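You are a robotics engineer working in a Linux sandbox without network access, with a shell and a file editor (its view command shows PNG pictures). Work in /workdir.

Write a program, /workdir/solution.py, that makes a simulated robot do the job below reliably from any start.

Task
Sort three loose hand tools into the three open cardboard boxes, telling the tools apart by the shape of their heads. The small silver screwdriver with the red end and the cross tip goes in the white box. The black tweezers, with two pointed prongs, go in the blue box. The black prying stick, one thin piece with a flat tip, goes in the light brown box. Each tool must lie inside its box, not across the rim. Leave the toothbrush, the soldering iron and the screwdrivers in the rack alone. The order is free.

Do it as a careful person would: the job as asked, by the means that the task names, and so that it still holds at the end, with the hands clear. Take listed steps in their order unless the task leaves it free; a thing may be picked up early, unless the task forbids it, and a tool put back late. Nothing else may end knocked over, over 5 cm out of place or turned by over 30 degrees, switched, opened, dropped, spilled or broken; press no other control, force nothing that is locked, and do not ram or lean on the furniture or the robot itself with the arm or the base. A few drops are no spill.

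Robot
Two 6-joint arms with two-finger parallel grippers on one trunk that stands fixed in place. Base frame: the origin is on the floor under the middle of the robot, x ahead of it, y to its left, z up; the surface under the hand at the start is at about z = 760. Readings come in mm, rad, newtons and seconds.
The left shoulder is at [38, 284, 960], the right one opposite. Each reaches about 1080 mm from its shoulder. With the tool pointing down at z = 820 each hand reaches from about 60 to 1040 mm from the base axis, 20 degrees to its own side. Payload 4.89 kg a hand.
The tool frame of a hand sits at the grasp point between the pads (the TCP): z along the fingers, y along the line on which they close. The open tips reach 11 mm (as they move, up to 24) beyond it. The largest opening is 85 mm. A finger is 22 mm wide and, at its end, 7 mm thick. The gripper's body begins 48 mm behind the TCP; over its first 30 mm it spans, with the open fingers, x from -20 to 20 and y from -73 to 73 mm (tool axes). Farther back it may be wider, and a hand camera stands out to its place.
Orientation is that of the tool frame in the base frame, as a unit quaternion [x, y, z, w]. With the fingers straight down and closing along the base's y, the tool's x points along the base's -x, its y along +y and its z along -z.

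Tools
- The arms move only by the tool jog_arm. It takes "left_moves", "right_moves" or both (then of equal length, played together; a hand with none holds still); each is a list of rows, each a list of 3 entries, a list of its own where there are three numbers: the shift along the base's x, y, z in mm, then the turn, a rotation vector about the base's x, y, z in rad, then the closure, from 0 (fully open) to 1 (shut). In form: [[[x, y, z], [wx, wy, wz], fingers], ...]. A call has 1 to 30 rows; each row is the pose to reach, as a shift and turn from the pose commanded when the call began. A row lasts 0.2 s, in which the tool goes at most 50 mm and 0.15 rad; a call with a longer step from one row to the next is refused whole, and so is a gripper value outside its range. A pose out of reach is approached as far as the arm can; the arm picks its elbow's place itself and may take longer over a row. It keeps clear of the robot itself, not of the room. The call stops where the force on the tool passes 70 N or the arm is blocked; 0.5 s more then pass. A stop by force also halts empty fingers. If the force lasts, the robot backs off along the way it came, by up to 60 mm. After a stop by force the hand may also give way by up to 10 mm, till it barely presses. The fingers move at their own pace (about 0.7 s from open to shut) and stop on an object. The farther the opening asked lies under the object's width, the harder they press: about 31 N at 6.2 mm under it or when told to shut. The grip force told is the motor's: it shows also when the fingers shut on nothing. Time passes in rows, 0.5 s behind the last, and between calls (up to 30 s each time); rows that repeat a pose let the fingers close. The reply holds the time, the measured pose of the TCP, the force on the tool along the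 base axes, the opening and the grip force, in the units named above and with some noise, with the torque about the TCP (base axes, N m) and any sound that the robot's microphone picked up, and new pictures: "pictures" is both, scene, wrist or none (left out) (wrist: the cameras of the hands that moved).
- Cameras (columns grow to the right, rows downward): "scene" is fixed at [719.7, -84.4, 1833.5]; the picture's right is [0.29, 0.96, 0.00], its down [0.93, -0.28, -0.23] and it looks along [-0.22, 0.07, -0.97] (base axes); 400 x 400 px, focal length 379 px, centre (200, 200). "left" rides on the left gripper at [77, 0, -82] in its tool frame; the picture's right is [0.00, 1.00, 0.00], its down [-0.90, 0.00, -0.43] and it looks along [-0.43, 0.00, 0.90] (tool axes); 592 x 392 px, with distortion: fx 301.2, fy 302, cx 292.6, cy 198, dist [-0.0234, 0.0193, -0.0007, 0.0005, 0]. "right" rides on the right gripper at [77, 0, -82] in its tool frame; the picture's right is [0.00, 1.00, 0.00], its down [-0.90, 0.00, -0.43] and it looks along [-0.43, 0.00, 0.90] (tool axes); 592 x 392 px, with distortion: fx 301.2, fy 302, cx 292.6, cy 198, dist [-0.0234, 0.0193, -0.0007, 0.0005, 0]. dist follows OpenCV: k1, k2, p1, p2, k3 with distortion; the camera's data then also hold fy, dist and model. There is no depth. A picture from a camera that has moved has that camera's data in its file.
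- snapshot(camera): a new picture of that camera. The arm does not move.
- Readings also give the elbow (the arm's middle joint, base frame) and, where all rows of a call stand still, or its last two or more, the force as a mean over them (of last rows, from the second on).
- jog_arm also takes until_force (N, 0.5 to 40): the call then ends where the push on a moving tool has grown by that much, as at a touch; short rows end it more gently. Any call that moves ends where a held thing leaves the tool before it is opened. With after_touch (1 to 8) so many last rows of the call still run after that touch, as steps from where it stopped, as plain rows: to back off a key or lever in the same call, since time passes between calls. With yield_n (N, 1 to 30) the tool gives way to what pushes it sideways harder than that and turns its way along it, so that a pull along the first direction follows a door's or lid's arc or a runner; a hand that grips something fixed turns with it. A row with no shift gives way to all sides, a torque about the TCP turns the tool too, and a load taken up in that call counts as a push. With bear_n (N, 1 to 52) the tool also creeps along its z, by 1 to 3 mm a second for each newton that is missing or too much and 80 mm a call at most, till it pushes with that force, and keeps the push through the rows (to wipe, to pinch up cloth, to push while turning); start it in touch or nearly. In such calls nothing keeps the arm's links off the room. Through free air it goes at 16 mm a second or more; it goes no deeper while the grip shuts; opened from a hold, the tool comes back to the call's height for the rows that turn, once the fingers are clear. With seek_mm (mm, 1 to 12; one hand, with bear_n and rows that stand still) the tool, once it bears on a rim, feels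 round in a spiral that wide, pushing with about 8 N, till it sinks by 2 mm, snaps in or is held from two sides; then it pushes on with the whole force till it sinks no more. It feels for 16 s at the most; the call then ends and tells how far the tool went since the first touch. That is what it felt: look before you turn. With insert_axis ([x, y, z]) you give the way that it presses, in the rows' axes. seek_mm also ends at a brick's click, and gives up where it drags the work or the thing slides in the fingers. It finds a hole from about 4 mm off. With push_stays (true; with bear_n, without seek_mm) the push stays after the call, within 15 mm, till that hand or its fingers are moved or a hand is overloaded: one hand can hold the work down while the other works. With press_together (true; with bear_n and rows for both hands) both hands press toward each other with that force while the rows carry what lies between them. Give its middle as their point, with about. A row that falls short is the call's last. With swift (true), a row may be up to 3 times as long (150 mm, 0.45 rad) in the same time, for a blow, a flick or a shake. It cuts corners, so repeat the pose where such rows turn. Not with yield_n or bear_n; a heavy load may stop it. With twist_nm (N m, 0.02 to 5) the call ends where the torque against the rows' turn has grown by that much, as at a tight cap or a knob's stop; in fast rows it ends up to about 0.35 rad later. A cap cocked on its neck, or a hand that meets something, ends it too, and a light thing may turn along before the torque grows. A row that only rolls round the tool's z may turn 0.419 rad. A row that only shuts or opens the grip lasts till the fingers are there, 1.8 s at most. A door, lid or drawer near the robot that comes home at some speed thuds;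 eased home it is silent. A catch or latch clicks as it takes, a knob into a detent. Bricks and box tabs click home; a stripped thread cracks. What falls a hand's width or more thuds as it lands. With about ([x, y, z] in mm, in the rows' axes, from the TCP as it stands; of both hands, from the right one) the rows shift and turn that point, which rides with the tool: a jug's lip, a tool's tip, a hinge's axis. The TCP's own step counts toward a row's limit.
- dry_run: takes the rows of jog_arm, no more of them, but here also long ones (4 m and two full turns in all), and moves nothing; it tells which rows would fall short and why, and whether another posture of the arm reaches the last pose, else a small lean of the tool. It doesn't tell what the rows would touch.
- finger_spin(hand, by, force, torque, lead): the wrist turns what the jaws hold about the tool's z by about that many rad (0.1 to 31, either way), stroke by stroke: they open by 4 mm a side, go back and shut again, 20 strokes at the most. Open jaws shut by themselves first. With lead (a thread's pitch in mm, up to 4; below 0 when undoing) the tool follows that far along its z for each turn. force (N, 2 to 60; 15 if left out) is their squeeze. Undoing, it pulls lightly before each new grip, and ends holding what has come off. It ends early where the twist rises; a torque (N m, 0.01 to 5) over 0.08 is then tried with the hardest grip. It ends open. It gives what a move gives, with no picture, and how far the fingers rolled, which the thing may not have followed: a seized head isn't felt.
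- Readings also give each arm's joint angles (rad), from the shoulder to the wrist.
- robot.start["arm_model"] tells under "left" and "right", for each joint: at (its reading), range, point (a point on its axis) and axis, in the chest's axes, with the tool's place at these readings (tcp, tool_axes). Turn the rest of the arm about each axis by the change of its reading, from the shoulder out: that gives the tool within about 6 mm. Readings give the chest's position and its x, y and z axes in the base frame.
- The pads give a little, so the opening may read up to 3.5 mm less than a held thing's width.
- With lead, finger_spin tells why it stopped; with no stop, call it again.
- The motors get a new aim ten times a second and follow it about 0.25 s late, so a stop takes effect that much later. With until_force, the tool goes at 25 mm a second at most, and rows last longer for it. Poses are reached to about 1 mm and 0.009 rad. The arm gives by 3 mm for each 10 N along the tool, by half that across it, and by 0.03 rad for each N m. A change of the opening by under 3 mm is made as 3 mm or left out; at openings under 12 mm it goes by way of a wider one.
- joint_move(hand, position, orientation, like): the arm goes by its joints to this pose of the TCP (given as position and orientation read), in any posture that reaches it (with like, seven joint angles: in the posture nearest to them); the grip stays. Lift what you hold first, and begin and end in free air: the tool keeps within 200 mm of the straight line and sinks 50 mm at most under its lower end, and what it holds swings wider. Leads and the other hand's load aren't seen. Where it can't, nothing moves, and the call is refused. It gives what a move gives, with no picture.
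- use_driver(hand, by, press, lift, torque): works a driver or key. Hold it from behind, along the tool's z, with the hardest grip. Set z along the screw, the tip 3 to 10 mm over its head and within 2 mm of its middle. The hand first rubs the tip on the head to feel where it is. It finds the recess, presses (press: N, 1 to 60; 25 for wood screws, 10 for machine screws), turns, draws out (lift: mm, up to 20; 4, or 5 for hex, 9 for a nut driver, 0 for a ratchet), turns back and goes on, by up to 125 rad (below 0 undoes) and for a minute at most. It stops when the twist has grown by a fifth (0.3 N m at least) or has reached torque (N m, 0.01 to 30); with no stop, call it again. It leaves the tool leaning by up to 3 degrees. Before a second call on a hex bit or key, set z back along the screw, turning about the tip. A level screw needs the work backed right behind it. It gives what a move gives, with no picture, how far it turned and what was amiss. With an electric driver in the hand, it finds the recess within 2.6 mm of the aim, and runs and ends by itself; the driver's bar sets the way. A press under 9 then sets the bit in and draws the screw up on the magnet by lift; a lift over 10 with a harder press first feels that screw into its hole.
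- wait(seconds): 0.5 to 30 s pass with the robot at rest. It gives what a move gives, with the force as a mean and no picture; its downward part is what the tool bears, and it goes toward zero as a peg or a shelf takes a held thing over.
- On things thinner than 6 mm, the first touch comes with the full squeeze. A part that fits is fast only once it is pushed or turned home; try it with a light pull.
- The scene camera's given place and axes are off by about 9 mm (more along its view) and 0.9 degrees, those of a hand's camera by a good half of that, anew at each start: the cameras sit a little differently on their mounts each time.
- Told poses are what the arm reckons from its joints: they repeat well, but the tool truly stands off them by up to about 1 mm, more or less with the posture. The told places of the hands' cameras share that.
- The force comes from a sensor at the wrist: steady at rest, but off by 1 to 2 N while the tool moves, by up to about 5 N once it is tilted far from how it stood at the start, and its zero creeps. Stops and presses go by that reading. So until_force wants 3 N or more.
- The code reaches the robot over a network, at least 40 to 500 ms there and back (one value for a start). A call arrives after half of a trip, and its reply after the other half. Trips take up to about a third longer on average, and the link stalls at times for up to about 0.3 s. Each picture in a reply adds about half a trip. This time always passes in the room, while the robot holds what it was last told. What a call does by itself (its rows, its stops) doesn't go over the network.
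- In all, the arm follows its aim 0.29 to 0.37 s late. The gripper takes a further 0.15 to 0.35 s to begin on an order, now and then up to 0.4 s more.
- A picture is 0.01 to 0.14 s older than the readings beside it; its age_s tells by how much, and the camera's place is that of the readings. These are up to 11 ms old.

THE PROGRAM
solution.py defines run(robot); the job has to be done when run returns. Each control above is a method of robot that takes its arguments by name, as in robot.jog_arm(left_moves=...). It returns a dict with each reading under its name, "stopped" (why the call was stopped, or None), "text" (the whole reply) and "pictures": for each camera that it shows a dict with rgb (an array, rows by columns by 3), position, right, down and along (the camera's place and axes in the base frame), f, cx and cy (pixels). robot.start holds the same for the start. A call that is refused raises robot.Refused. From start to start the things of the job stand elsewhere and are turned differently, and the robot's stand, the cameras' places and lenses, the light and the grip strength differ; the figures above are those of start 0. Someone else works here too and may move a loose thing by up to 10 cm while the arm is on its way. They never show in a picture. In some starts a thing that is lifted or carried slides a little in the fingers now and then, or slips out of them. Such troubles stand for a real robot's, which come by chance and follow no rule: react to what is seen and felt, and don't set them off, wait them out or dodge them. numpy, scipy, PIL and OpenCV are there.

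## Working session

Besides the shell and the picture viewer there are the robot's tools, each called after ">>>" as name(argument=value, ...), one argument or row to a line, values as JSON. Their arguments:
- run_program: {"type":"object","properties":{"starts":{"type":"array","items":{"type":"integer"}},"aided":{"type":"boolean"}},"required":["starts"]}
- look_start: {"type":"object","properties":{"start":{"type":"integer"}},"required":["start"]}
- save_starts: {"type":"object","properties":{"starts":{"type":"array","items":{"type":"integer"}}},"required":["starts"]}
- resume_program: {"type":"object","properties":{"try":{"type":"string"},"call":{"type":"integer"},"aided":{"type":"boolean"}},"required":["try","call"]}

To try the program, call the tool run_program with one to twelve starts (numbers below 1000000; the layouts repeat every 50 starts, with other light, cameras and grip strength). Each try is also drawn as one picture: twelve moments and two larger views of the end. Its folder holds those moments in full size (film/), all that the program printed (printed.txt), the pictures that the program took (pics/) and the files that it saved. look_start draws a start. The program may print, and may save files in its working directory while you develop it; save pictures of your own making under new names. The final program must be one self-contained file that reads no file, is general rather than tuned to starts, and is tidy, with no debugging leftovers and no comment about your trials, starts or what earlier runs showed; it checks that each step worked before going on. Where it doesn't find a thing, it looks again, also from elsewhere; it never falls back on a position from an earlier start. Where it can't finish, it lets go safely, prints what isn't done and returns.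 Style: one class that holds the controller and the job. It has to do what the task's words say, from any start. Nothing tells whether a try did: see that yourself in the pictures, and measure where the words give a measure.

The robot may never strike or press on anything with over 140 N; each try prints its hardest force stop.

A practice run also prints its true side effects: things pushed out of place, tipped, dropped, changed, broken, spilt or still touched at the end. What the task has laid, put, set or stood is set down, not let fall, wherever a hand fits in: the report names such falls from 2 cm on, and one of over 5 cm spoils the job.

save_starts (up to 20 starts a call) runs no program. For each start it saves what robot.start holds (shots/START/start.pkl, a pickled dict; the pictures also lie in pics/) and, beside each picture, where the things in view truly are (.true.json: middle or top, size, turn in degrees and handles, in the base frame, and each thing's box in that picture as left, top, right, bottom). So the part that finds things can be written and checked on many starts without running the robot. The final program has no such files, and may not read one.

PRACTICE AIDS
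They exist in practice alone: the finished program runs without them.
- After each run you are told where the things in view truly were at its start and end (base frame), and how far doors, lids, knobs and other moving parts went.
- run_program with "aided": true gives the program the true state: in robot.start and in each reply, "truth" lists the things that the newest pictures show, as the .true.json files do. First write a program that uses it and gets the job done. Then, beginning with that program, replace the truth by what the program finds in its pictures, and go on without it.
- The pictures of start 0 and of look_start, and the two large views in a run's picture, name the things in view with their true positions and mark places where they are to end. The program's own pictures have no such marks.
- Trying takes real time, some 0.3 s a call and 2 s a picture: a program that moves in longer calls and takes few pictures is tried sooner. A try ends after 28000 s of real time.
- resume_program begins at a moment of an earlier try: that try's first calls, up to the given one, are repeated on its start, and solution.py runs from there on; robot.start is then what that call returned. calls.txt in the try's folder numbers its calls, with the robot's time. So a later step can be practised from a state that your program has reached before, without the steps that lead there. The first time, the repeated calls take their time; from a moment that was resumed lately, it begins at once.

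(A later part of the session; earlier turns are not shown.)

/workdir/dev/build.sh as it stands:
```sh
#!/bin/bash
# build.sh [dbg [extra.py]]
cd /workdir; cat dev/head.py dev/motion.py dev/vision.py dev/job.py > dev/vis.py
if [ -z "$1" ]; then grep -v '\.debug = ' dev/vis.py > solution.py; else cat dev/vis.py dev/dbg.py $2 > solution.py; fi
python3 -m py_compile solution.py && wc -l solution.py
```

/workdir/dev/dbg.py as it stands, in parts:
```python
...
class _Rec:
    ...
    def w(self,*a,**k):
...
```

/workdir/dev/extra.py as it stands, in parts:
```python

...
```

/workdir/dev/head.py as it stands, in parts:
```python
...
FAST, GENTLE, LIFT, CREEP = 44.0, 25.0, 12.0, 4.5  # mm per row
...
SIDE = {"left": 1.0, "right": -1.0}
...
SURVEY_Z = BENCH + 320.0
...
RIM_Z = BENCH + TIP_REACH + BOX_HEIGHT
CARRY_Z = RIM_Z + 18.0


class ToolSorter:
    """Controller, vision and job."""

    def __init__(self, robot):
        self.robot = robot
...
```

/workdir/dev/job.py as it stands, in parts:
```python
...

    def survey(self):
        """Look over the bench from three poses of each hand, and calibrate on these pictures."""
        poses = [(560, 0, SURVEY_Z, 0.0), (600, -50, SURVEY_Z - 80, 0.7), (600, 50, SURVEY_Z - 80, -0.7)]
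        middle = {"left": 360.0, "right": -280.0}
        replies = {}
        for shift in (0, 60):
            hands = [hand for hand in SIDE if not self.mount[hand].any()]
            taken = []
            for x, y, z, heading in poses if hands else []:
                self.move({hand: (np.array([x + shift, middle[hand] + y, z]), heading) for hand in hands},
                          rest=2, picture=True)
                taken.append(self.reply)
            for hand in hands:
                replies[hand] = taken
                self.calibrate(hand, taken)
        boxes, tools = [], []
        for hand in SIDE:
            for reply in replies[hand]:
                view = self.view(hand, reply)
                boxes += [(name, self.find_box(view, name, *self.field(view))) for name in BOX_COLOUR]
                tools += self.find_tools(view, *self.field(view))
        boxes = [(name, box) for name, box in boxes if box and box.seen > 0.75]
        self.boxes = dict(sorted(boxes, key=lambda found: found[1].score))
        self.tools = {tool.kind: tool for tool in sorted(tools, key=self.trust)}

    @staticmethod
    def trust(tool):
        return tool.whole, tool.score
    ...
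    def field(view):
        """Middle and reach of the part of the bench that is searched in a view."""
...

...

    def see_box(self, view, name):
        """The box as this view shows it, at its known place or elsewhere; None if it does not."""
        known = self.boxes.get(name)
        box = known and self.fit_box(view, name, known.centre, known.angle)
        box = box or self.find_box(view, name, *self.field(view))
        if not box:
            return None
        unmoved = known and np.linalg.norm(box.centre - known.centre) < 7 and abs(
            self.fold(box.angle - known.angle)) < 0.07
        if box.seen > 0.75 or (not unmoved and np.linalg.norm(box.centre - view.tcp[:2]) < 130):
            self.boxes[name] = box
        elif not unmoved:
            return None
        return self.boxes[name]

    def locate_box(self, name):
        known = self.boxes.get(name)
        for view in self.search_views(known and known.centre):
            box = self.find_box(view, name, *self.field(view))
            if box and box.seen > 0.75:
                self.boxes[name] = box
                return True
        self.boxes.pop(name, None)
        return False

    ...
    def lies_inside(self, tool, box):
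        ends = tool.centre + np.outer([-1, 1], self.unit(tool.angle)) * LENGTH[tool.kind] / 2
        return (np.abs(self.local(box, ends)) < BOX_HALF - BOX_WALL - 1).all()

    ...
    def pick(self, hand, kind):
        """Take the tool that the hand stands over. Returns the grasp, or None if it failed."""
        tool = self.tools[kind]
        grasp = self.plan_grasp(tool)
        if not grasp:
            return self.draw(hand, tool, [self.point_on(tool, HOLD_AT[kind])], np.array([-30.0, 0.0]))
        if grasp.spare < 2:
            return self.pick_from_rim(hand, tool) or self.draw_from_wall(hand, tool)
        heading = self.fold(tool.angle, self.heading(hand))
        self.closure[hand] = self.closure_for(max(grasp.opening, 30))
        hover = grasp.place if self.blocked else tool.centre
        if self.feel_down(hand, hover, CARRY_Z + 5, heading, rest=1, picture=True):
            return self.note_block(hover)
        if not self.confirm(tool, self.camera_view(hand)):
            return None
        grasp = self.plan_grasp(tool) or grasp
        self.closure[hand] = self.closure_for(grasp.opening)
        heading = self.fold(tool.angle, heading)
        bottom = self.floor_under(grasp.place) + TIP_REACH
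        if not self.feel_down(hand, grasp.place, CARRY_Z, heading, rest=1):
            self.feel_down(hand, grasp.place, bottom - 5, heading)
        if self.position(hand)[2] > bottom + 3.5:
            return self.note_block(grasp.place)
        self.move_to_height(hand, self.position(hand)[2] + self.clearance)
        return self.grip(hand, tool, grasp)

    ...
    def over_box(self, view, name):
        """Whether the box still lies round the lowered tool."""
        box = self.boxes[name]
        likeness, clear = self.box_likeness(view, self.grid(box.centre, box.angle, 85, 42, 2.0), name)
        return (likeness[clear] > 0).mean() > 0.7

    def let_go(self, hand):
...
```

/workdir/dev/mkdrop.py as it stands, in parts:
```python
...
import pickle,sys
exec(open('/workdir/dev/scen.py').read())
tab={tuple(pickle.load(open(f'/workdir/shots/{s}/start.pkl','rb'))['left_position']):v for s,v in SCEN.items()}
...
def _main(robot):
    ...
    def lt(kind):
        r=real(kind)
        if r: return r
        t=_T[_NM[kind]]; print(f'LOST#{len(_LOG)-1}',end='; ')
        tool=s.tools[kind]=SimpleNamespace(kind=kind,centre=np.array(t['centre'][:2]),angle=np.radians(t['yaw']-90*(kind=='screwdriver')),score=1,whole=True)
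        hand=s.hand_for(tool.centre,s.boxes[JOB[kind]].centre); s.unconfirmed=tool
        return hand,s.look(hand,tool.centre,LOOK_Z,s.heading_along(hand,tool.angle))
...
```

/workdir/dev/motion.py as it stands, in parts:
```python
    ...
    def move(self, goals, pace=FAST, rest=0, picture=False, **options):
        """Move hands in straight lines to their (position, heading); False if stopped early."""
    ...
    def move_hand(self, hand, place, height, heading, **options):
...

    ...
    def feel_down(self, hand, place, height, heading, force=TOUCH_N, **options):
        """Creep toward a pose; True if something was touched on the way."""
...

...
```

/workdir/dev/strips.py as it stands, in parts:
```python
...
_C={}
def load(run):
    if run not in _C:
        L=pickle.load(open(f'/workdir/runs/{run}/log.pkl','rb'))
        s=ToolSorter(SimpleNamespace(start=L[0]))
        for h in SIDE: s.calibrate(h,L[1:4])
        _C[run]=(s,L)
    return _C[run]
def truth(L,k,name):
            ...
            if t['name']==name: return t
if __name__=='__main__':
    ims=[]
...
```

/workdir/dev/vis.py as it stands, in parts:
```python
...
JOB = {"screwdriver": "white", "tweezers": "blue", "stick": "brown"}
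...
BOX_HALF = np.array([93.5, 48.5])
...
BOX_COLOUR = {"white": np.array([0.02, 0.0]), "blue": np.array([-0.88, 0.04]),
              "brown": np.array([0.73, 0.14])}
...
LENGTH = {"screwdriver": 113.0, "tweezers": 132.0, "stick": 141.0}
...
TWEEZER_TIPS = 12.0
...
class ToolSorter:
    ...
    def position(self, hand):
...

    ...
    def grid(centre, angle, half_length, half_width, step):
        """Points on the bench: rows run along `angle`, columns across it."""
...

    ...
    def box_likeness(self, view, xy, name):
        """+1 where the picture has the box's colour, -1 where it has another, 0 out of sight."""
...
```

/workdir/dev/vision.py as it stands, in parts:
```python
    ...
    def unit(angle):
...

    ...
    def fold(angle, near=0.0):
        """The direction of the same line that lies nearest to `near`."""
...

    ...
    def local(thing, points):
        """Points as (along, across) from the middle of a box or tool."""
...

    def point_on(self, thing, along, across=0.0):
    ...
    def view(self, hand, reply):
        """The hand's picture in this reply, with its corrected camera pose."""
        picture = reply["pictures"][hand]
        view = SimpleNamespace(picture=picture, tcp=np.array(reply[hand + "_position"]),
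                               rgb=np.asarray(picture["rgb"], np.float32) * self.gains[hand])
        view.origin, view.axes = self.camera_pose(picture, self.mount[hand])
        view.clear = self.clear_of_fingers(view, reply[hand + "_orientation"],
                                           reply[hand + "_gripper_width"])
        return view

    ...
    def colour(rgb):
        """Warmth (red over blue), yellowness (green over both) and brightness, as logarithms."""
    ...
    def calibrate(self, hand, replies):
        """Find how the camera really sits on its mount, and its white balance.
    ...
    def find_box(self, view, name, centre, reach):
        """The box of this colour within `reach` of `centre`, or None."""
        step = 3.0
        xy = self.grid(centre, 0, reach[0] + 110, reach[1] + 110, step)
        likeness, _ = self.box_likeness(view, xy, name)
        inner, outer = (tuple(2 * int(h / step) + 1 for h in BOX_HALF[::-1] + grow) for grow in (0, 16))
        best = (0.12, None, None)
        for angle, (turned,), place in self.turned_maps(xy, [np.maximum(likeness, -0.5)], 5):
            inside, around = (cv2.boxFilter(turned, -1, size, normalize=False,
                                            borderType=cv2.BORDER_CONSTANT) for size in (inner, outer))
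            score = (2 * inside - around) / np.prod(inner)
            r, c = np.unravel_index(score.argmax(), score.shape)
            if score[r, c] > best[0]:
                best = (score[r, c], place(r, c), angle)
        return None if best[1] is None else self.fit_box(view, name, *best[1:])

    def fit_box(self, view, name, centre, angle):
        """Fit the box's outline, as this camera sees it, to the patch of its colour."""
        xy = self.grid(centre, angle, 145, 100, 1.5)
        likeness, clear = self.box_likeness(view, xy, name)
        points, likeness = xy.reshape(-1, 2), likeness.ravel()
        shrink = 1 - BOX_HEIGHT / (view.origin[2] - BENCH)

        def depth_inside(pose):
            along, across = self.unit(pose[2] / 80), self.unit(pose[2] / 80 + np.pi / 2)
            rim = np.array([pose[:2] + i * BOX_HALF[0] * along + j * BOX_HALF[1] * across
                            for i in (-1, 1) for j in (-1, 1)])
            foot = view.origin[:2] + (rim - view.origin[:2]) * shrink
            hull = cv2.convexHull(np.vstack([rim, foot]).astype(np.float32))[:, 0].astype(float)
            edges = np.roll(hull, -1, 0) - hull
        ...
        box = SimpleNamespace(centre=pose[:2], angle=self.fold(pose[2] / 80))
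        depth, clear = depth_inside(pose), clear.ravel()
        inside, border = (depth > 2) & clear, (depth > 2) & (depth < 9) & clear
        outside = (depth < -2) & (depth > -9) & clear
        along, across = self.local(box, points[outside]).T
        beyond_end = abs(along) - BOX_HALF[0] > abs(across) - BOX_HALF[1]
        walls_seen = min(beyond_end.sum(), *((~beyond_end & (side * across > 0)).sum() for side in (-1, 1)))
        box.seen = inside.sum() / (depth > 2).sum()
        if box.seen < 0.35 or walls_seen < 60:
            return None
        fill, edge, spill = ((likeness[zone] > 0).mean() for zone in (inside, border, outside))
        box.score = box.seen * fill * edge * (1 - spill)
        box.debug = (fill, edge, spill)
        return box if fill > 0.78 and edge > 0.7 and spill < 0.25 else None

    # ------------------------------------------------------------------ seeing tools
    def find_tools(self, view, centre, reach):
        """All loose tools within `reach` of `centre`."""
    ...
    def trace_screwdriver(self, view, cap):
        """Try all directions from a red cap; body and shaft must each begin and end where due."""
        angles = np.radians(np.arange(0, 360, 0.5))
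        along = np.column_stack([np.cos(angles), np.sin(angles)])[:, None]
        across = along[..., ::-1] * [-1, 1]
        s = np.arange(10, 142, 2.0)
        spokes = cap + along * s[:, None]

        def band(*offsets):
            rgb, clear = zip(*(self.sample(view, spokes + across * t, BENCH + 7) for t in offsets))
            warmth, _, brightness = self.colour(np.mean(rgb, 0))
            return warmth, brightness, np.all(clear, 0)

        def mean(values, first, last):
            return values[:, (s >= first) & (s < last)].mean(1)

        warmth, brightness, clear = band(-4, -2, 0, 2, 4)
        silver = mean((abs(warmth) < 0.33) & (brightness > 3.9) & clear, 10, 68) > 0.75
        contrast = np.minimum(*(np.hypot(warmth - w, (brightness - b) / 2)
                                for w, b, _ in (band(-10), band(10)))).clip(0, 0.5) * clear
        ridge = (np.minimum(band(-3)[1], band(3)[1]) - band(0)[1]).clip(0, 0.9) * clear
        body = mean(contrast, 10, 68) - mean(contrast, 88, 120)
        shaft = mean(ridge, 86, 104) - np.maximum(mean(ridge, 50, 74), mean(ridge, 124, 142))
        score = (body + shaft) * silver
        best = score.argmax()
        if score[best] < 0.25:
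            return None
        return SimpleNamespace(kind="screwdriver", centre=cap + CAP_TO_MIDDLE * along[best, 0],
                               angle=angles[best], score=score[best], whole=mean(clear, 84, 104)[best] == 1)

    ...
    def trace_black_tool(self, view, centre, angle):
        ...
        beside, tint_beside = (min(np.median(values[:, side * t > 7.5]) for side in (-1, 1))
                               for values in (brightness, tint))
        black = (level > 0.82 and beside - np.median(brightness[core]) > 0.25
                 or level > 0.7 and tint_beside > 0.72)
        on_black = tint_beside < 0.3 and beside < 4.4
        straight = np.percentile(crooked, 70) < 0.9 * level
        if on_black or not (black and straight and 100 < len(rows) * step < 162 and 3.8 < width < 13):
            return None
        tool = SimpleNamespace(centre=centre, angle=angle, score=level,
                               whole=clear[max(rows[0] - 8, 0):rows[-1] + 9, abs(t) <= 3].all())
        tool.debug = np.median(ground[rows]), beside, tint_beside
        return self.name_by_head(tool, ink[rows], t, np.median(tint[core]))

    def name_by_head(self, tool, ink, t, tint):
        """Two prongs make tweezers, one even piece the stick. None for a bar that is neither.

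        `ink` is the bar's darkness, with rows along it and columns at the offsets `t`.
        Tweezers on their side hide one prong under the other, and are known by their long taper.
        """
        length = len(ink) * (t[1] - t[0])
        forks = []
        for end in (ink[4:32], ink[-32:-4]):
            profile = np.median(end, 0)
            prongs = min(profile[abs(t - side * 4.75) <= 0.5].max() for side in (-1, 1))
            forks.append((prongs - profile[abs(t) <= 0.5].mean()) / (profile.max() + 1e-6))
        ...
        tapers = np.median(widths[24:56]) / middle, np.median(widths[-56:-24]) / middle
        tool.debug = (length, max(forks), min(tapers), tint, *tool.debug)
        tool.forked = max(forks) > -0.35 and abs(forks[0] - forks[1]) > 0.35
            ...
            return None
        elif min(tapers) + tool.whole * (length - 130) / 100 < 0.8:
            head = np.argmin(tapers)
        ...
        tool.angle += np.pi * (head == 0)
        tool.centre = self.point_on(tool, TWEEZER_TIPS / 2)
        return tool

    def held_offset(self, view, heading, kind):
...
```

>>> run_program(
  starts=[22,14],
  aided=true,
)

```text
start 22: the program ran to its end; ended at 889 s after 345 calls; force stops 0; side effects: none; picture: runs/013_start22/film.png
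truly, at the start (base frame, mm): cross screwdriver middle [674.0, -342.0, 766.0], turned 90.0 degrees; display box middle [639.0, -220.0, 772.0], turned -174.0 degrees; tweezers middle [763.0, 246.0, 763.0], turned -141.0 degrees; back glass box middle [628.0, -57.0, 772.0], turned -12.0 degrees; nylon spudger middle [680.0, 463.0, 762.0], turned -175.0 degrees; glass guard box middle [690.0, 100.0, 772.0], turned -180.0 degrees; tweezers leg middle [762.0, 251.0, 763.0], turned to -0.0 degrees (shut 0.0, open 5.0); solder reel middle [860.0, -370.0, 774.0], turned 110.0 degrees; bit case lid middle [882.0, -265.0, 780.0], turned to -0.0 degrees (shut 0.0, open 110.0); bit case middle [880.0, -265.0, 769.0], turned 90.0 degrees; three-wing screwdriver middle [847.0, 172.0, 822.0], turned 90.0 degrees; flat screwdriver middle [847.0, 148.0, 822.0], turned 90.0 degrees; star screwdriver middle [847.0, 124.0, 822.0], turned 90.0 degrees; customer phone middle [885.0, -145.0, 764.0], turned 92.0 degrees; screwdriver rack middle [845.0, 135.0, 794.0], turned 90.0 degrees; bottle cap middle [910.0, 265.0, 872.0], turned 30.0 degrees
truly, at the end (base frame, mm): cross screwdriver middle [674.0, -342.0, 766.0], turned 90.0 degrees; display box middle [639.0, -220.0, 772.0], turned -174.0 degrees; tweezers middle [763.0, 246.0, 763.0], turned -141.0 degrees; back glass box middle [628.0, -57.0, 772.0], turned -12.0 degrees; nylon spudger middle [678.0, 466.0, 762.0], turned -135.0 degrees; glass guard box middle [690.0, 100.0, 772.0], turned -180.0 degrees; soldering iron middle [855.0, 433.0, 798.0], turned 90.0 degrees; iron rest middle [855.0, 460.0, 781.0], turned 90.0 degrees; tweezers leg middle [762.0, 251.0, 763.0], turned to -0.0 degrees (shut 0.0, open 5.0);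 soldering iron cord middle [854.0, 642.0, 764.0]; soldering dial middle [947.0, 551.0, 844.0], turned to 0.0 degrees (shut 0.0, open 180.0); distilled water bottle middle [940.0, 345.0, 827.0], turned 30.0 degrees; bottle cap middle [940.0, 345.0, 892.0], turned 30.0 degrees; alcohol refill bottle middle [910.0, 265.0, 817.0], turned 30.0 degrees; bottle cap middle [910.0, 265.0, 872.0], turned 30.0 degrees; soldering station middle [965.0, 583.0, 797.0], turned 0.0 degrees
truly, parts that move: tweezers leg turns from 0 (shut) to 5 (open) degrees: -0 at the start, -0 to -0 on the way, -0 at the end; bit case lid turns from 0 (shut) to 110 (open) degrees: -0 at the start, -0 to -0 on the way, -0 at the end; soldering dial turns from 0 (shut) to 180 (open) degrees: 0 at the start, 0 to 0 on the way, 0 at the end
slip grip 67.3 [679.2, 461.2, 826.8]
slip grip 90.8 [679.3, 470.3, 826.6]
slip _main 115.7 [677.8, 462.1, 826.9]
slip _main 140.3 [678.2, 462.4, 826.9]
slip grip 257.0 [678.6, 461.9, 826.5]
slip _main 343.0 [649.1, 500.5, 826.2]
slip _main 370.5 [678.8, 462.4, 826.8]
slip _main 708.3 [678.4, 462.4, 826.9]
slip let_go 766.9 [678.2, 462.3, 797.7]
slip _main 888.8 [678.6, 461.7, 827.3]
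-0.4 ok6.1 grip4.8 carry4.8 ok6.1 grip6.1 ok6.1 carry6.1 ok6.1 ok6.1 ok6.1 ok6.1 ok6.1 ok6.1 ok6.1 ok6.1
0.8 grip6.1 carry6.1 ok6.1 ok6.1 ok6.1 carry6.1 ok6.1 ok6.1 ok6.1 ok6.1 ok6.1 carry6.1 ok6.1 ok6.1 carry6.1

start 14: the program ran to its end; ended at 848 s after 363 calls; force stops 0; side effects: none; picture: runs/013_start14/film.png
truly, at the start (base frame, mm): cross screwdriver middle [624.0, -342.0, 766.0], turned 90.0 degrees; display box middle [614.0, -224.0, 772.0], turned 172.0 degrees; tweezers middle [683.0, 453.0, 763.0], turned 22.0 degrees; back glass box middle [615.0, -29.0, 772.0], turned 7.0 degrees; nylon spudger middle [735.0, 340.0, 762.0], turned -31.0 degrees; glass guard box middle [577.0, 151.0, 772.0], turned 170.0 degrees; three-wing screwdriver middle [797.0, 172.0, 822.0], turned 90.0 degrees; flat screwdriver middle [797.0, 148.0, 822.0], turned 90.0 degrees; star screwdriver middle [797.0, 124.0, 822.0], turned 90.0 degrees; screwdriver rack middle [795.0, 135.0, 794.0], turned 90.0 degrees; bottle cap middle [860.0, 265.0, 872.0], turned 30.0 degrees; tweezers leg middle [683.0, 447.0, 763.0], turned to -0.0 degrees (shut 0.0, open 5.0); alcohol refill bottle middle [860.0, 265.0, 817.0], turned 30.0 degrees; bottle cap middle [890.0, 345.0, 892.0], turned 30.0 degrees; bit case lid middle [831.0, -265.0, 780.0], turned to -0.0 degrees (shut 0.0, open 110.0); replacement battery middle [835.0, 30.0, 762.0], turned 93.0 degrees
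truly, at the end (base frame, mm): cross screwdriver middle [624.0, -342.0, 766.0], turned 90.0 degrees; display box middle [614.0, -224.0, 772.0], turned 172.0 degrees; tweezers middle [683.0, 453.0, 763.0], turned 22.0 degrees; back glass box middle [615.0, -29.0, 772.0], turned 7.0 degrees; nylon spudger middle [736.0, 340.0, 762.0], turned -20.0 degrees; glass guard box middle [577.0, 151.0, 772.0], turned 170.0 degrees; tweezers leg middle [683.0, 447.0, 763.0], turned to -0.0 degrees (shut 0.0, open 5.0); soldering iron middle [805.0, 433.0, 798.0], turned 90.0 degrees; iron rest middle [805.0, 460.0, 781.0], turned 90.0 degrees; alcohol refill bottle middle [860.0, 265.0, 817.0], turned 30.0 degrees; distilled water bottle middle [890.0, 345.0, 827.0], turned 30.0 degrees; bottle cap middle [860.0, 265.0, 872.0], turned 30.0 degrees; three-wing screwdriver middle [797.0, 172.0, 822.0], turned 90.0 degrees; bottle cap middle [890.0, 345.0, 892.0], turned 30.0 degrees; flat screwdriver middle [797.0, 148.0, 822.0], turned 90.0 degrees; screwdriver rack middle [795.0, 135.0, 794.0], turned 90.0 degrees
truly, parts that move: tweezers leg turns from 0 (shut) to 5 (open) degrees: -0 at the start, -0 to -0 on the way, -0 at the end; bit case lid turns from 0 (shut) to 110 (open) degrees: -0 at the start, -0 to -0 on the way, -0 at the end; soldering dial turns from 0 (shut) to 180 (open) degrees: 0 at the start, 0 to 0 on the way, 0 at the end
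-0.4 ok6.0 ok6.0 ok6.0 ok6.0 ok6.0 ok6.0 ok6.0 ok6.0 ok6.0 ok6.0 ok6.0 ok6.0 ok6.0 ok6.0 ok6.0
0.8 ok6.0 ok6.0 ok6.0 ok6.0 ok6.0 ok6.0 ok6.0 ok6.0 ok6.0 ok6.0 ok6.0 ok6.0 ok6.0 ok6.0 ok6.0
```

```bash
cd /workdir && python3 - <<'E'
p='dev/job.py'; s=open(p).read()
s=s.replace("self.position(hand)[2] + self.clearance)","self.position(hand)[2] + 0.3)")
s=s.replace('''        ends = tool.centre + np.outer([-1, 1], self.unit(tool.angle)) * LENGTH[tool.kind] / 2
''','''        """Both ends within the walls, even if all of the error in the seen length is at one end."""
        reach = (LENGTH[tool.kind] + abs(tool.length - LENGTH[tool.kind])) / 2 + 2
        ends = np.array([self.point_on(tool, -reach), self.point_on(tool, reach)])
''')
open(p,'w').write(s)
p='dev/vision.py'; s=open(p).read()
s=s.replace('''                               angle=angles[best], score=score[best], whole=mean(clear, 84, 104)[best] == 1)''','''                               angle=angles[best], length=LENGTH["screwdriver"], score=score[best],
                               whole=mean(clear, 84, 104)[best] == 1)''')
s=s.replace("tool = SimpleNamespace(centre=centre, angle=angle, score=level,","tool = SimpleNamespace(centre=centre, angle=angle, length=len(rows) * step, score=level,")
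s=s.replace("        length = len(ink) * (t[1] - t[0])\n","")
s=s.replace("tool.debug = (length,","tool.debug = (tool.length,").replace("(length - 130) / 100","(tool.length - 130) / 100")
s=s.replace('''        tool.centre = self.point_on(tool, TWEEZER_TIPS / 2)
''','''        tool.centre = self.point_on(tool, TWEEZER_TIPS / 2)
        tool.length += TWEEZER_TIPS
''')
open(p,'w').write(s)
p='dev/mkdrop.py'; s=open(p).read()
s=s.replace("score=1,whole=True)","score=1,whole=True,length=LENGTH[kind])")
open(p,'w').write(s)
E
dev/build.sh dbg; grep -l "calibrate .*False" runs/*/trace.txt; cat > dev/t8.py <<'E'
"""margin of lies_inside against the truth, on the look views of all logged runs"""
import sys,glob,os
sys.path.insert(0,'/workdir/dev')
from strips import *
import strips
from multiprocessing import Pool
NM={'screwdriver':'cross screwdriver','tweezers':'tweezers','stick':'nylon spudger','white':'display box','blue':'back glass box','brown':'glass guard box'}
def one(run):
    s,L=load(run); out=[]
    for k,l in enumerate(L):
        if l['tag']!='inspect' or not l.get('pictures') or 'truth' not in l: continue
        h=list(l['pictures'])[0]; v=None
        for kind in JOB:
            t=truth(L,k,NM[kind])
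            if not t or np.linalg.norm(np.subtract(t['centre'],l[h+'_position'])[:2])>20: continue
            for name in BOX_COLOUR:
                b=truth(L,k,NM[name])
                if not b: continue
                B=SimpleNamespace(centre=np.array(b['centre'][:2]),angle=np.radians(b['yaw']))
                if not (abs(s.local(B,np.array(t['centre'][:2])))<BOX_HALF).all(): continue
                v=s.view(h,l); m=[x for x in s.find_tools(v,v.tcp[:2],(30,30)) if np.linalg.norm(x.centre-t['centre'][:2])<30 and x.whole]
                bb=s.fit_box(v,name,B.centre,B.angle)
                if not m or not bb: out.append((run,k,kind,'none',0,0,bool(m),bool(bb))); continue
                x=max(m,key=s.trust); x.kind=kind
                reach=(LENGTH[kind]+abs(x.length-LENGTH[kind]))/2+2
                e=np.array([s.point_on(x,-reach),s.point_on(x,reach)]); mar=(BOX_HALF-4-abs(s.local(bb,e))).min()
                out.append((run,k,kind,'up' if t['centre'][2]>773.5 else 'in',round(mar,1),x.length,t['centre'][2],t['tilt']))
    strips._C.clear(); return out
if __name__=='__main__':
    runs=[os.path.basename(r) for a in sys.argv[1:] for r in sorted(glob.glob('/workdir/runs/'+a)) if os.path.exists(r+'/log.pkl')]
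    R=sum(Pool(2).map(one,runs,1),[])
    for kind in JOB:
        a=[r[4] for r in R if r[2]==kind and r[3]=='in' and r[0][:3] in('005','006','010','011')]; print(kind,len(a),np.percentile(a,[0,5,25,50,100]))
    print('raised, margin > -4:',[r for r in R if r[3]=='up' and r[4]>-4]); print('raised',sum(r[3]=='up' for r in R)); print('none',[r[:3]+r[6:] for r in R if r[3]=='none'])
E
python3 dev/t8.py '00[5-9]*' '01[01]*'
```

```text
1040 solution.py
screwdriver 44 [24.1   25.4   27.175 27.8   30.7  ]
tweezers 44 [ 9.9   11.235 15.35  16.85  20.5  ]
stick 44 [ 7.7    8.345 11.075 12.45  15.3  ]
raised, margin > -4: [('007_start9', 121, 'screwdriver', 'up', np.float64(-2.2), 113.0, 778.0, 82), ('009_start8', 189, 'tweezers', 'up', np.float64(-2.0), 131.0, 776.0, 172), ('009_start8', 201, 'tweezers', 'up', np.float64(-3.5), 132.5, 776.0, 172), ('009_start8', 215, 'tweezers', 'up', np.float64(-3.0), 131.0, 776.0, 172), ('009_start8', 226, 'tweezers', 'up', np.float64(-2.5), 130.5, 776.0, 172), ('009_start8', 229, 'tweezers', 'up', np.float64(-2.7), 130.5, 776.0, 172), ('009_start8', 240, 'tweezers', 'up', np.float64(-2.4), 130.5, 776.0, 172), ('009_start8', 241, 'tweezers', 'up', np.float64(-3.6), 133.0, 776.0, 172), ('009_start8', 313, 'tweezers', 'up', np.float64(-2.2), 114.5, 776.0, 172), ('009_start8', 327, 'tweezers', 'up', np.float64(-3.1), 133.0, 776.0, 172), ('009_start8', 340, 'tweezers', 'up', np.float64(-2.5), 131.5, 776.0, 172), ('009_start8', 355, 'tweezers', 'up', np.float64(-1.9), 132.0, 776.0, 172), ('009_start8', 369, 'tweezers', 'up', np.float64(-2.6), 132.5, 776.0, 172)]
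raised 80
none [('009_start8', 227, 'tweezers', False, True), ('009_start8', 253, 'tweezers', False, True), ('009_start8', 272, 'tweezers', False, True), ('009_start8', 276, 'tweezers', False, True), ('009_start8', 291, 'tweezers', False, True), ('009_start8', 293, 'tweezers', False, True), ('009_start8', 297, 'tweezers', False, True), ('009_start8', 382, 'tweezers', False, True)]
```

```bash
cd /workdir && dev/build.sh && awk 'length>104{print FILENAME": "FNR": "length": "$0}' dev/head.py dev/motion.py dev/vision.py dev/job.py; python3 -m pyflakes solution.py 2>&1 | head; for c in $(grep -oP '^[A-Z_, ]+(?= =)' dev/head.py | tr -d ','); do n=$(grep -c "\b$c\b" solution.py); [ $n -lt 2 ] && echo unused $c; done; for f in $(grep -oP '(?<=    def )\w+' solution.py); do n=$(grep -c "\b$f\b" solution.py); [ $n -lt 2 ] && echo unused $f; done; true
```

```text
984 solution.py
dev/motion.py: 39: 105:         return [(position - self.position(hand)).tolist(), turn.as_rotvec().tolist(), self.closure[hand]]
dev/motion.py: 49: 105:         return not self.move_hand(hand, place, height, heading, pace=CREEP, until_force=force, **options)
dev/vision.py: 28: 106:         return thing.centre + along * self.unit(thing.angle) + across * self.unit(thing.angle + np.pi / 2)
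dev/vision.py: 238: 108:         walls_seen = min(beyond_end.sum(), *((~beyond_end & (side * across > 0)).sum() for side in (-1, 1)))
dev/job.py: 5: 105:         poses = [(560, 0, SURVEY_Z, 0.0), (600, -50, SURVEY_Z - 80, 0.7), (600, 50, SURVEY_Z - 80, -0.7)]
dev/job.py: 12: 106:                 self.move({hand: (np.array([x + shift, middle[hand] + y, z]), heading) for hand in hands},
dev/job.py: 43: 112:         spots += [np.array([x, y * way]) for x, way in ((540, 1), (700, -1)) for y in (560, 280, 0, -280, -480)]
dev/job.py: 112: 108:                 if other.whole and other.score > 0.95 and np.linalg.norm(other.centre - known.centre) < 130:
dev/job.py: 146: 105:                 points.append(self.grid(other.centre, other.angle, LENGTH[other.kind] / 2, 0, 1.0)[:, 0])
dev/job.py: 168: 109:             if not any(np.linalg.norm(place - met) < 100 and place[0] > met[0] - 18 for met in self.blocked):
dev/job.py: 176: 107:         return next((box for box in self.boxes.values() if (abs(self.local(box, place)) < BOX_HALF).all()),
dev/job.py: 249: 109:         if self.feel_down(hand, grasp.place, RIM_Z + 1.5, self.fold(tool.angle, self.heading(hand)), rest=1):
dev/job.py: 291: 106:             arrived = self.move_hand(hand, place, height, turn, pace=GENTLE, rest=int(last), picture=last)
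dev/job.py: 312: 106:             if np.linalg.norm(box.centre - aim.centre) > 15 or abs(self.fold(box.angle - heading)) > 0.15:
python3.13: No module named pyflakes
unused __init__
```

```bash
cd /workdir && dev/build.sh dbg && cat > dev/t9.py <<'E'
"""margins of the box checks at carry height and at the set-down"""
import sys,glob,os
sys.path.insert(0,'/workdir/dev')
from strips import *
import strips
from multiprocessing import Pool
NM={'white':'display box','blue':'back glass box','brown':'glass guard box'}
def one(run):
    s,L=load(run); out=[]
    for k,l in enumerate(L):
        if l['tag'] not in('carry','deliver','inspect') or not l.get('pictures') or 'truth' not in l: continue
        h=list(l['pictures'])[0]
        for name in NM:
            b=truth(L,k,NM[name])
            if not b: continue
            B=SimpleNamespace(centre=np.array(b['centre'][:2]),angle=np.radians(b['yaw']))
            al,ac=abs(s.local(B,np.array(l[h+'_position'][:2])))
            if al>35 or ac>12 or (l['tag']=='carry' and not al>18): continue
            v=s.view(h,l)
            if l['tag']=='deliver':
                lk,cl=s.box_likeness(v,s.grid(B.centre,B.angle,85,42,2.0),name); out.append(('down',name,run,k,(lk[cl]>0).mean(),0,0,0))
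            else:
                x=s.fit_box(v,name,B.centre,B.angle); out.append((l['tag'],name,run,k,*(x.debug if x else (0,0,1)),np.linalg.norm(x.centre-B.centre) if x else 0))
    strips._C.clear(); return out
if __name__=='__main__':
    runs=[os.path.basename(r) for a in sys.argv[1:] for r in sorted(glob.glob('/workdir/runs/'+a)) if os.path.exists(r+'/log.pkl')]
    R=sum(Pool(2).map(one,runs,1),[])
    for tag in('carry','down','inspect'):
        for name in NM:
            a=[r for r in R if r[:2]==(tag,name)]; A=np.array([r[4:] for r in a]); w=min(a,key=lambda r:r[4])
            print(tag,name,len(a),'fill',np.round(np.percentile(A[:,0],[0,5,50]),2),'edge',np.round(np.percentile(A[:,1],[0,5,50]),2),'spill',np.round(np.percentile(A[:,2],[50,95,100]),2),'err',np.round(A[:,3].max(),1),w[2:4])
E
python3 dev/t9.py '00[56]*' '008_start2[35]' '01[01]*'
```

```text
1040 solution.py
carry white 23 fill [0.88 0.9  0.96] edge [0.89 0.91 0.99] spill [0.   0.03 0.03] err 2.4 ('008_start25', 13)
carry blue 25 fill [0.   0.93 0.98] edge [0.   0.99 1.  ] spill [0. 0. 1.] err 2.7 ('010_start14', 53)
carry brown 24 fill [0.83 0.87 0.89] edge [0.79 0.82 0.95] spill [0.   0.01 0.09] err 3.7 ('011_start21', 49)
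down white 24 fill [0.77 0.86 0.95] edge [0. 0. 0.] spill [0. 0. 0.] err 0.0 ('008_start25', 15)
down blue 24 fill [0.97 0.98 0.99] edge [0. 0. 0.] spill [0. 0. 0.] err 0.0 ('010_start14', 71)
down brown 23 fill [0.89 0.9  0.94] edge [0. 0. 0.] spill [0. 0. 0.] err 0.0 ('011_start21', 51)
inspect white 48 fill [0.98 0.98 0.99] edge [0.94 0.96 0.99] spill [0.01 0.04 0.09] err 2.1 ('005_start6', 18)
inspect blue 48 fill [0.98 0.98 0.98] edge [0.99 1.   1.  ] spill [0.   0.01 0.01] err 3.1 ('010_start13', 81)
inspect brown 48 fill [0.9  0.91 0.93] edge [0.95 0.96 0.98] spill [0.   0.06 0.08] err 3.2 ('008_start25', 52)
```

```bash
cd /workdir && python3 - <<'E'
def sub(p,*pairs):
    s=open(p).read()
    for a,b in pairs:
        assert s.count(a)==1,(p,a,s.count(a))
        s=s.replace(a,b)
    open(p,'w').write(s)
sub('dev/motion.py',
('''        return [(position - self.position(hand)).tolist(), turn.as_rotvec().tolist(), self.closure[hand]]
''','''        shift = position - self.position(hand)
        return [shift.tolist(), turn.as_rotvec().tolist(), self.closure[hand]]
'''),
('''        return not self.move_hand(hand, place, height, heading, pace=CREEP, until_force=force, **options)
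''','''        return not self.move_hand(hand, place, height, heading,
                                  pace=CREEP, until_force=force, **options)
'''))
sub('dev/vision.py',
('''        return thing.centre + along * self.unit(thing.angle) + across * self.unit(thing.angle + np.pi / 2)
''','''        return (thing.centre + along * self.unit(thing.angle)
                + across * self.unit(thing.angle + np.pi / 2))
'''),
('''        walls_seen = min(beyond_end.sum(), *((~beyond_end & (side * across > 0)).sum() for side in (-1, 1)))
''','''        walls = beyond_end, ~beyond_end & (across > 0), ~beyond_end & (across < 0)
'''),
("if box.seen < 0.35 or walls_seen < 60:","if box.seen < 0.35 or min(wall.sum() for wall in walls) < 60:"),
('''        return None if best[1] is None else self.fit_box(view, name, *best[1:])
''','''        box = None if best[1] is None else self.fit_box(view, name, *best[1:])
        return box if box and box.plain else None
'''),
('''        """Fit the box's outline, as this camera sees it, to the patch of its colour."""
''','''        """Fit the box's outline, as this camera sees it, to the patch of its colour.

        None if it does not fit. The box is `plain` if its colour fills the outline well.
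        """
'''),
('''        return box if fill > 0.78 and edge > 0.7 and spill < 0.25 else None
''','''        box.plain = fill > 0.78 and edge > 0.7
        return box if fill > 0.6 and edge > 0.55 and spill < 0.25 else None
'''))
s=open('dev/job.py').read()
a=s.index("    def survey(self):"); b=s.index("    @staticmethod\n    def trust")
s=s[:a]+'''    def survey(self):
        """Look over the bench from three poses of each hand, and calibrate on these pictures."""
        replies, hands = {}, list(SIDE)
        for forward in (0.0, 60.0):
            taken = []
            for shift, heading in SURVEY_POSES if hands else []:
                goals = {hand: (SURVEY_FROM[hand] + shift + [forward, 0, 0], heading) for hand in hands}
                self.move(goals, rest=2, picture=True)
                taken.append(self.reply)
            replies.update({hand: taken for hand in hands})
            hands = [hand for hand in hands if not self.calibrate(hand, taken)]
        boxes, tools = [], []
        for view in [self.view(hand, reply) for hand in SIDE for reply in replies[hand]]:
            boxes += [(name, self.find_box(view, name, *self.field(view))) for name in BOX_COLOUR]
            tools += self.find_tools(view, *self.field(view))
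        boxes = [(name, box) for name, box in boxes if box and box.seen > 0.75]
        self.boxes = dict(sorted(boxes, key=lambda found: found[1].score))
        self.tools = {tool.kind: tool for tool in sorted(tools, key=self.trust)}

'''+s[b:]
a=s.index("    def see_box("); b=s.index("    def locate_box(")
s=s[:a]+'''    def see_box(self, view, name):
        """The box as this view shows it, at its known place or elsewhere; None if it does not."""
        known = self.boxes[name]
        box = self.fit_box(view, name, known.centre, known.angle)
        if not (box and (box.plain or self.same_place(box, known))):
            box = self.find_box(view, name, *self.field(view))
        if not box:
            return None
        clearly_seen = box.plain and box.seen > 0.75
        if self.same_place(box, known) and not clearly_seen:
            return known
        if not clearly_seen and np.linalg.norm(box.centre - view.tcp[:2]) > 130:
            return None
        self.boxes[name] = box
        return box

    def same_place(self, a, b):
        return np.linalg.norm(a.centre - b.centre) < 7 and abs(self.fold(a.angle - b.angle)) < 0.07

'''+s[b:]
open('dev/job.py','w').write(s)
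sub('dev/job.py',
('''        spots += [np.array([x, y * way]) for x, way in ((540, 1), (700, -1)) for y in (560, 280, 0, -280, -480)]
        for place in spots:
''','''        for place in spots + SWEEP:
'''),
('''                if other.whole and other.score > 0.95 and np.linalg.norm(other.centre - known.centre) < 130:
''','''                near_known = np.linalg.norm(other.centre - known.centre) < 130
                if other.whole and other.score > 0.95 and near_known:
'''),
('''                points.append(self.grid(other.centre, other.angle, LENGTH[other.kind] / 2, 0, 1.0)[:, 0])
''','''                axis = self.grid(other.centre, other.angle, LENGTH[other.kind] / 2, 0, 1.0)
                points.append(axis[:, 0])
'''),
('''            if not any(np.linalg.norm(place - met) < 100 and place[0] > met[0] - 18 for met in self.blocked):
''','''            if all(np.linalg.norm(place - met) > 100 or place[0] < met[0] - 18 for met in self.blocked):
'''),
('''        return next((box for box in self.boxes.values() if (abs(self.local(box, place)) < BOX_HALF).all()),
                    None)
''','''        boxes = (box for box in self.boxes.values() if (abs(self.local(box, place)) < BOX_HALF).all())
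        return next(boxes, None)
'''),
('''        if self.feel_down(hand, grasp.place, RIM_Z + 1.5, self.fold(tool.angle, self.heading(hand)), rest=1):
''','''        heading = self.fold(tool.angle, self.heading(hand))
        if self.feel_down(hand, grasp.place, RIM_Z + 1.5, heading, rest=1):
'''),
('''            arrived = self.move_hand(hand, place, height, turn, pace=GENTLE, rest=int(last), picture=last)
''','''            arrived = self.move_hand(hand, place, height, turn,
                                     pace=GENTLE, rest=int(last), picture=last)
'''),
('''            if np.linalg.norm(box.centre - aim.centre) > 15 or abs(self.fold(box.angle - heading)) > 0.15:
''','''            shift, turn = np.linalg.norm(box.centre - aim.centre), self.fold(box.angle - heading)
            if shift > 15 or abs(turn) > 0.15:
'''),
(".mean() > 0.7\n",".mean() > 0.55\n"))
sub('dev/head.py',
('''CARRY_Z = RIM_Z + 18.0
''','''CARRY_Z = RIM_Z + 18.0

# Where the hands look from: first in three poses (shift, heading) each, later in a sweep.
SURVEY_FROM = {"left": np.array([560.0, 360.0, SURVEY_Z]), "right": np.array([560.0, -280.0, SURVEY_Z])}
SURVEY_POSES = [([0, 0, 0], 0.0), ([40, -50, -80], 0.7), ([40, 50, -80], -0.7)]
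SWEEP = [(x, y * way) for x, way in ((540, 1), (700, -1)) for y in (560, 280, 0, -280, -480)]
'''))
E
dev/build.sh dbg && sed -n '/def pick(self/,$p' dev/job.py | sed -n 1,30p
```

```text
1055 solution.py
    def pick(self, hand, kind):
        """Take the tool that the hand stands over. Returns the grasp, or None if it failed."""
        tool = self.tools[kind]
        grasp = self.plan_grasp(tool)
        if not grasp:
            return self.draw(hand, tool, [self.point_on(tool, HOLD_AT[kind])], np.array([-30.0, 0.0]))
        if grasp.spare < 2:
            return self.pick_from_rim(hand, tool) or self.draw_from_wall(hand, tool)
        heading = self.fold(tool.angle, self.heading(hand))
        self.closure[hand] = self.closure_for(max(grasp.opening, 30))
        hover = grasp.place if self.blocked else tool.centre
        if self.feel_down(hand, hover, CARRY_Z + 5, heading, rest=1, picture=True):
            return self.note_block(hover)
        if not self.confirm(tool, self.camera_view(hand)):
            return None
        grasp = self.plan_grasp(tool) or grasp
        self.closure[hand] = self.closure_for(grasp.opening)
        heading = self.fold(tool.angle, heading)
        bottom = self.floor_under(grasp.place) + TIP_REACH
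        if not self.feel_down(hand, grasp.place, CARRY_Z, heading, rest=1):
            self.feel_down(hand, grasp.place, bottom - 5, heading)
        if self.position(hand)[2] > bottom + 3.5:
            return self.note_block(grasp.place)
        self.move_to_height(hand, self.position(hand)[2] + 0.3)
        return self.grip(hand, tool, grasp)

    def note_block(self, place):
        if place[0] > self.lane() + 30:
            self.blocked.append(place)
```

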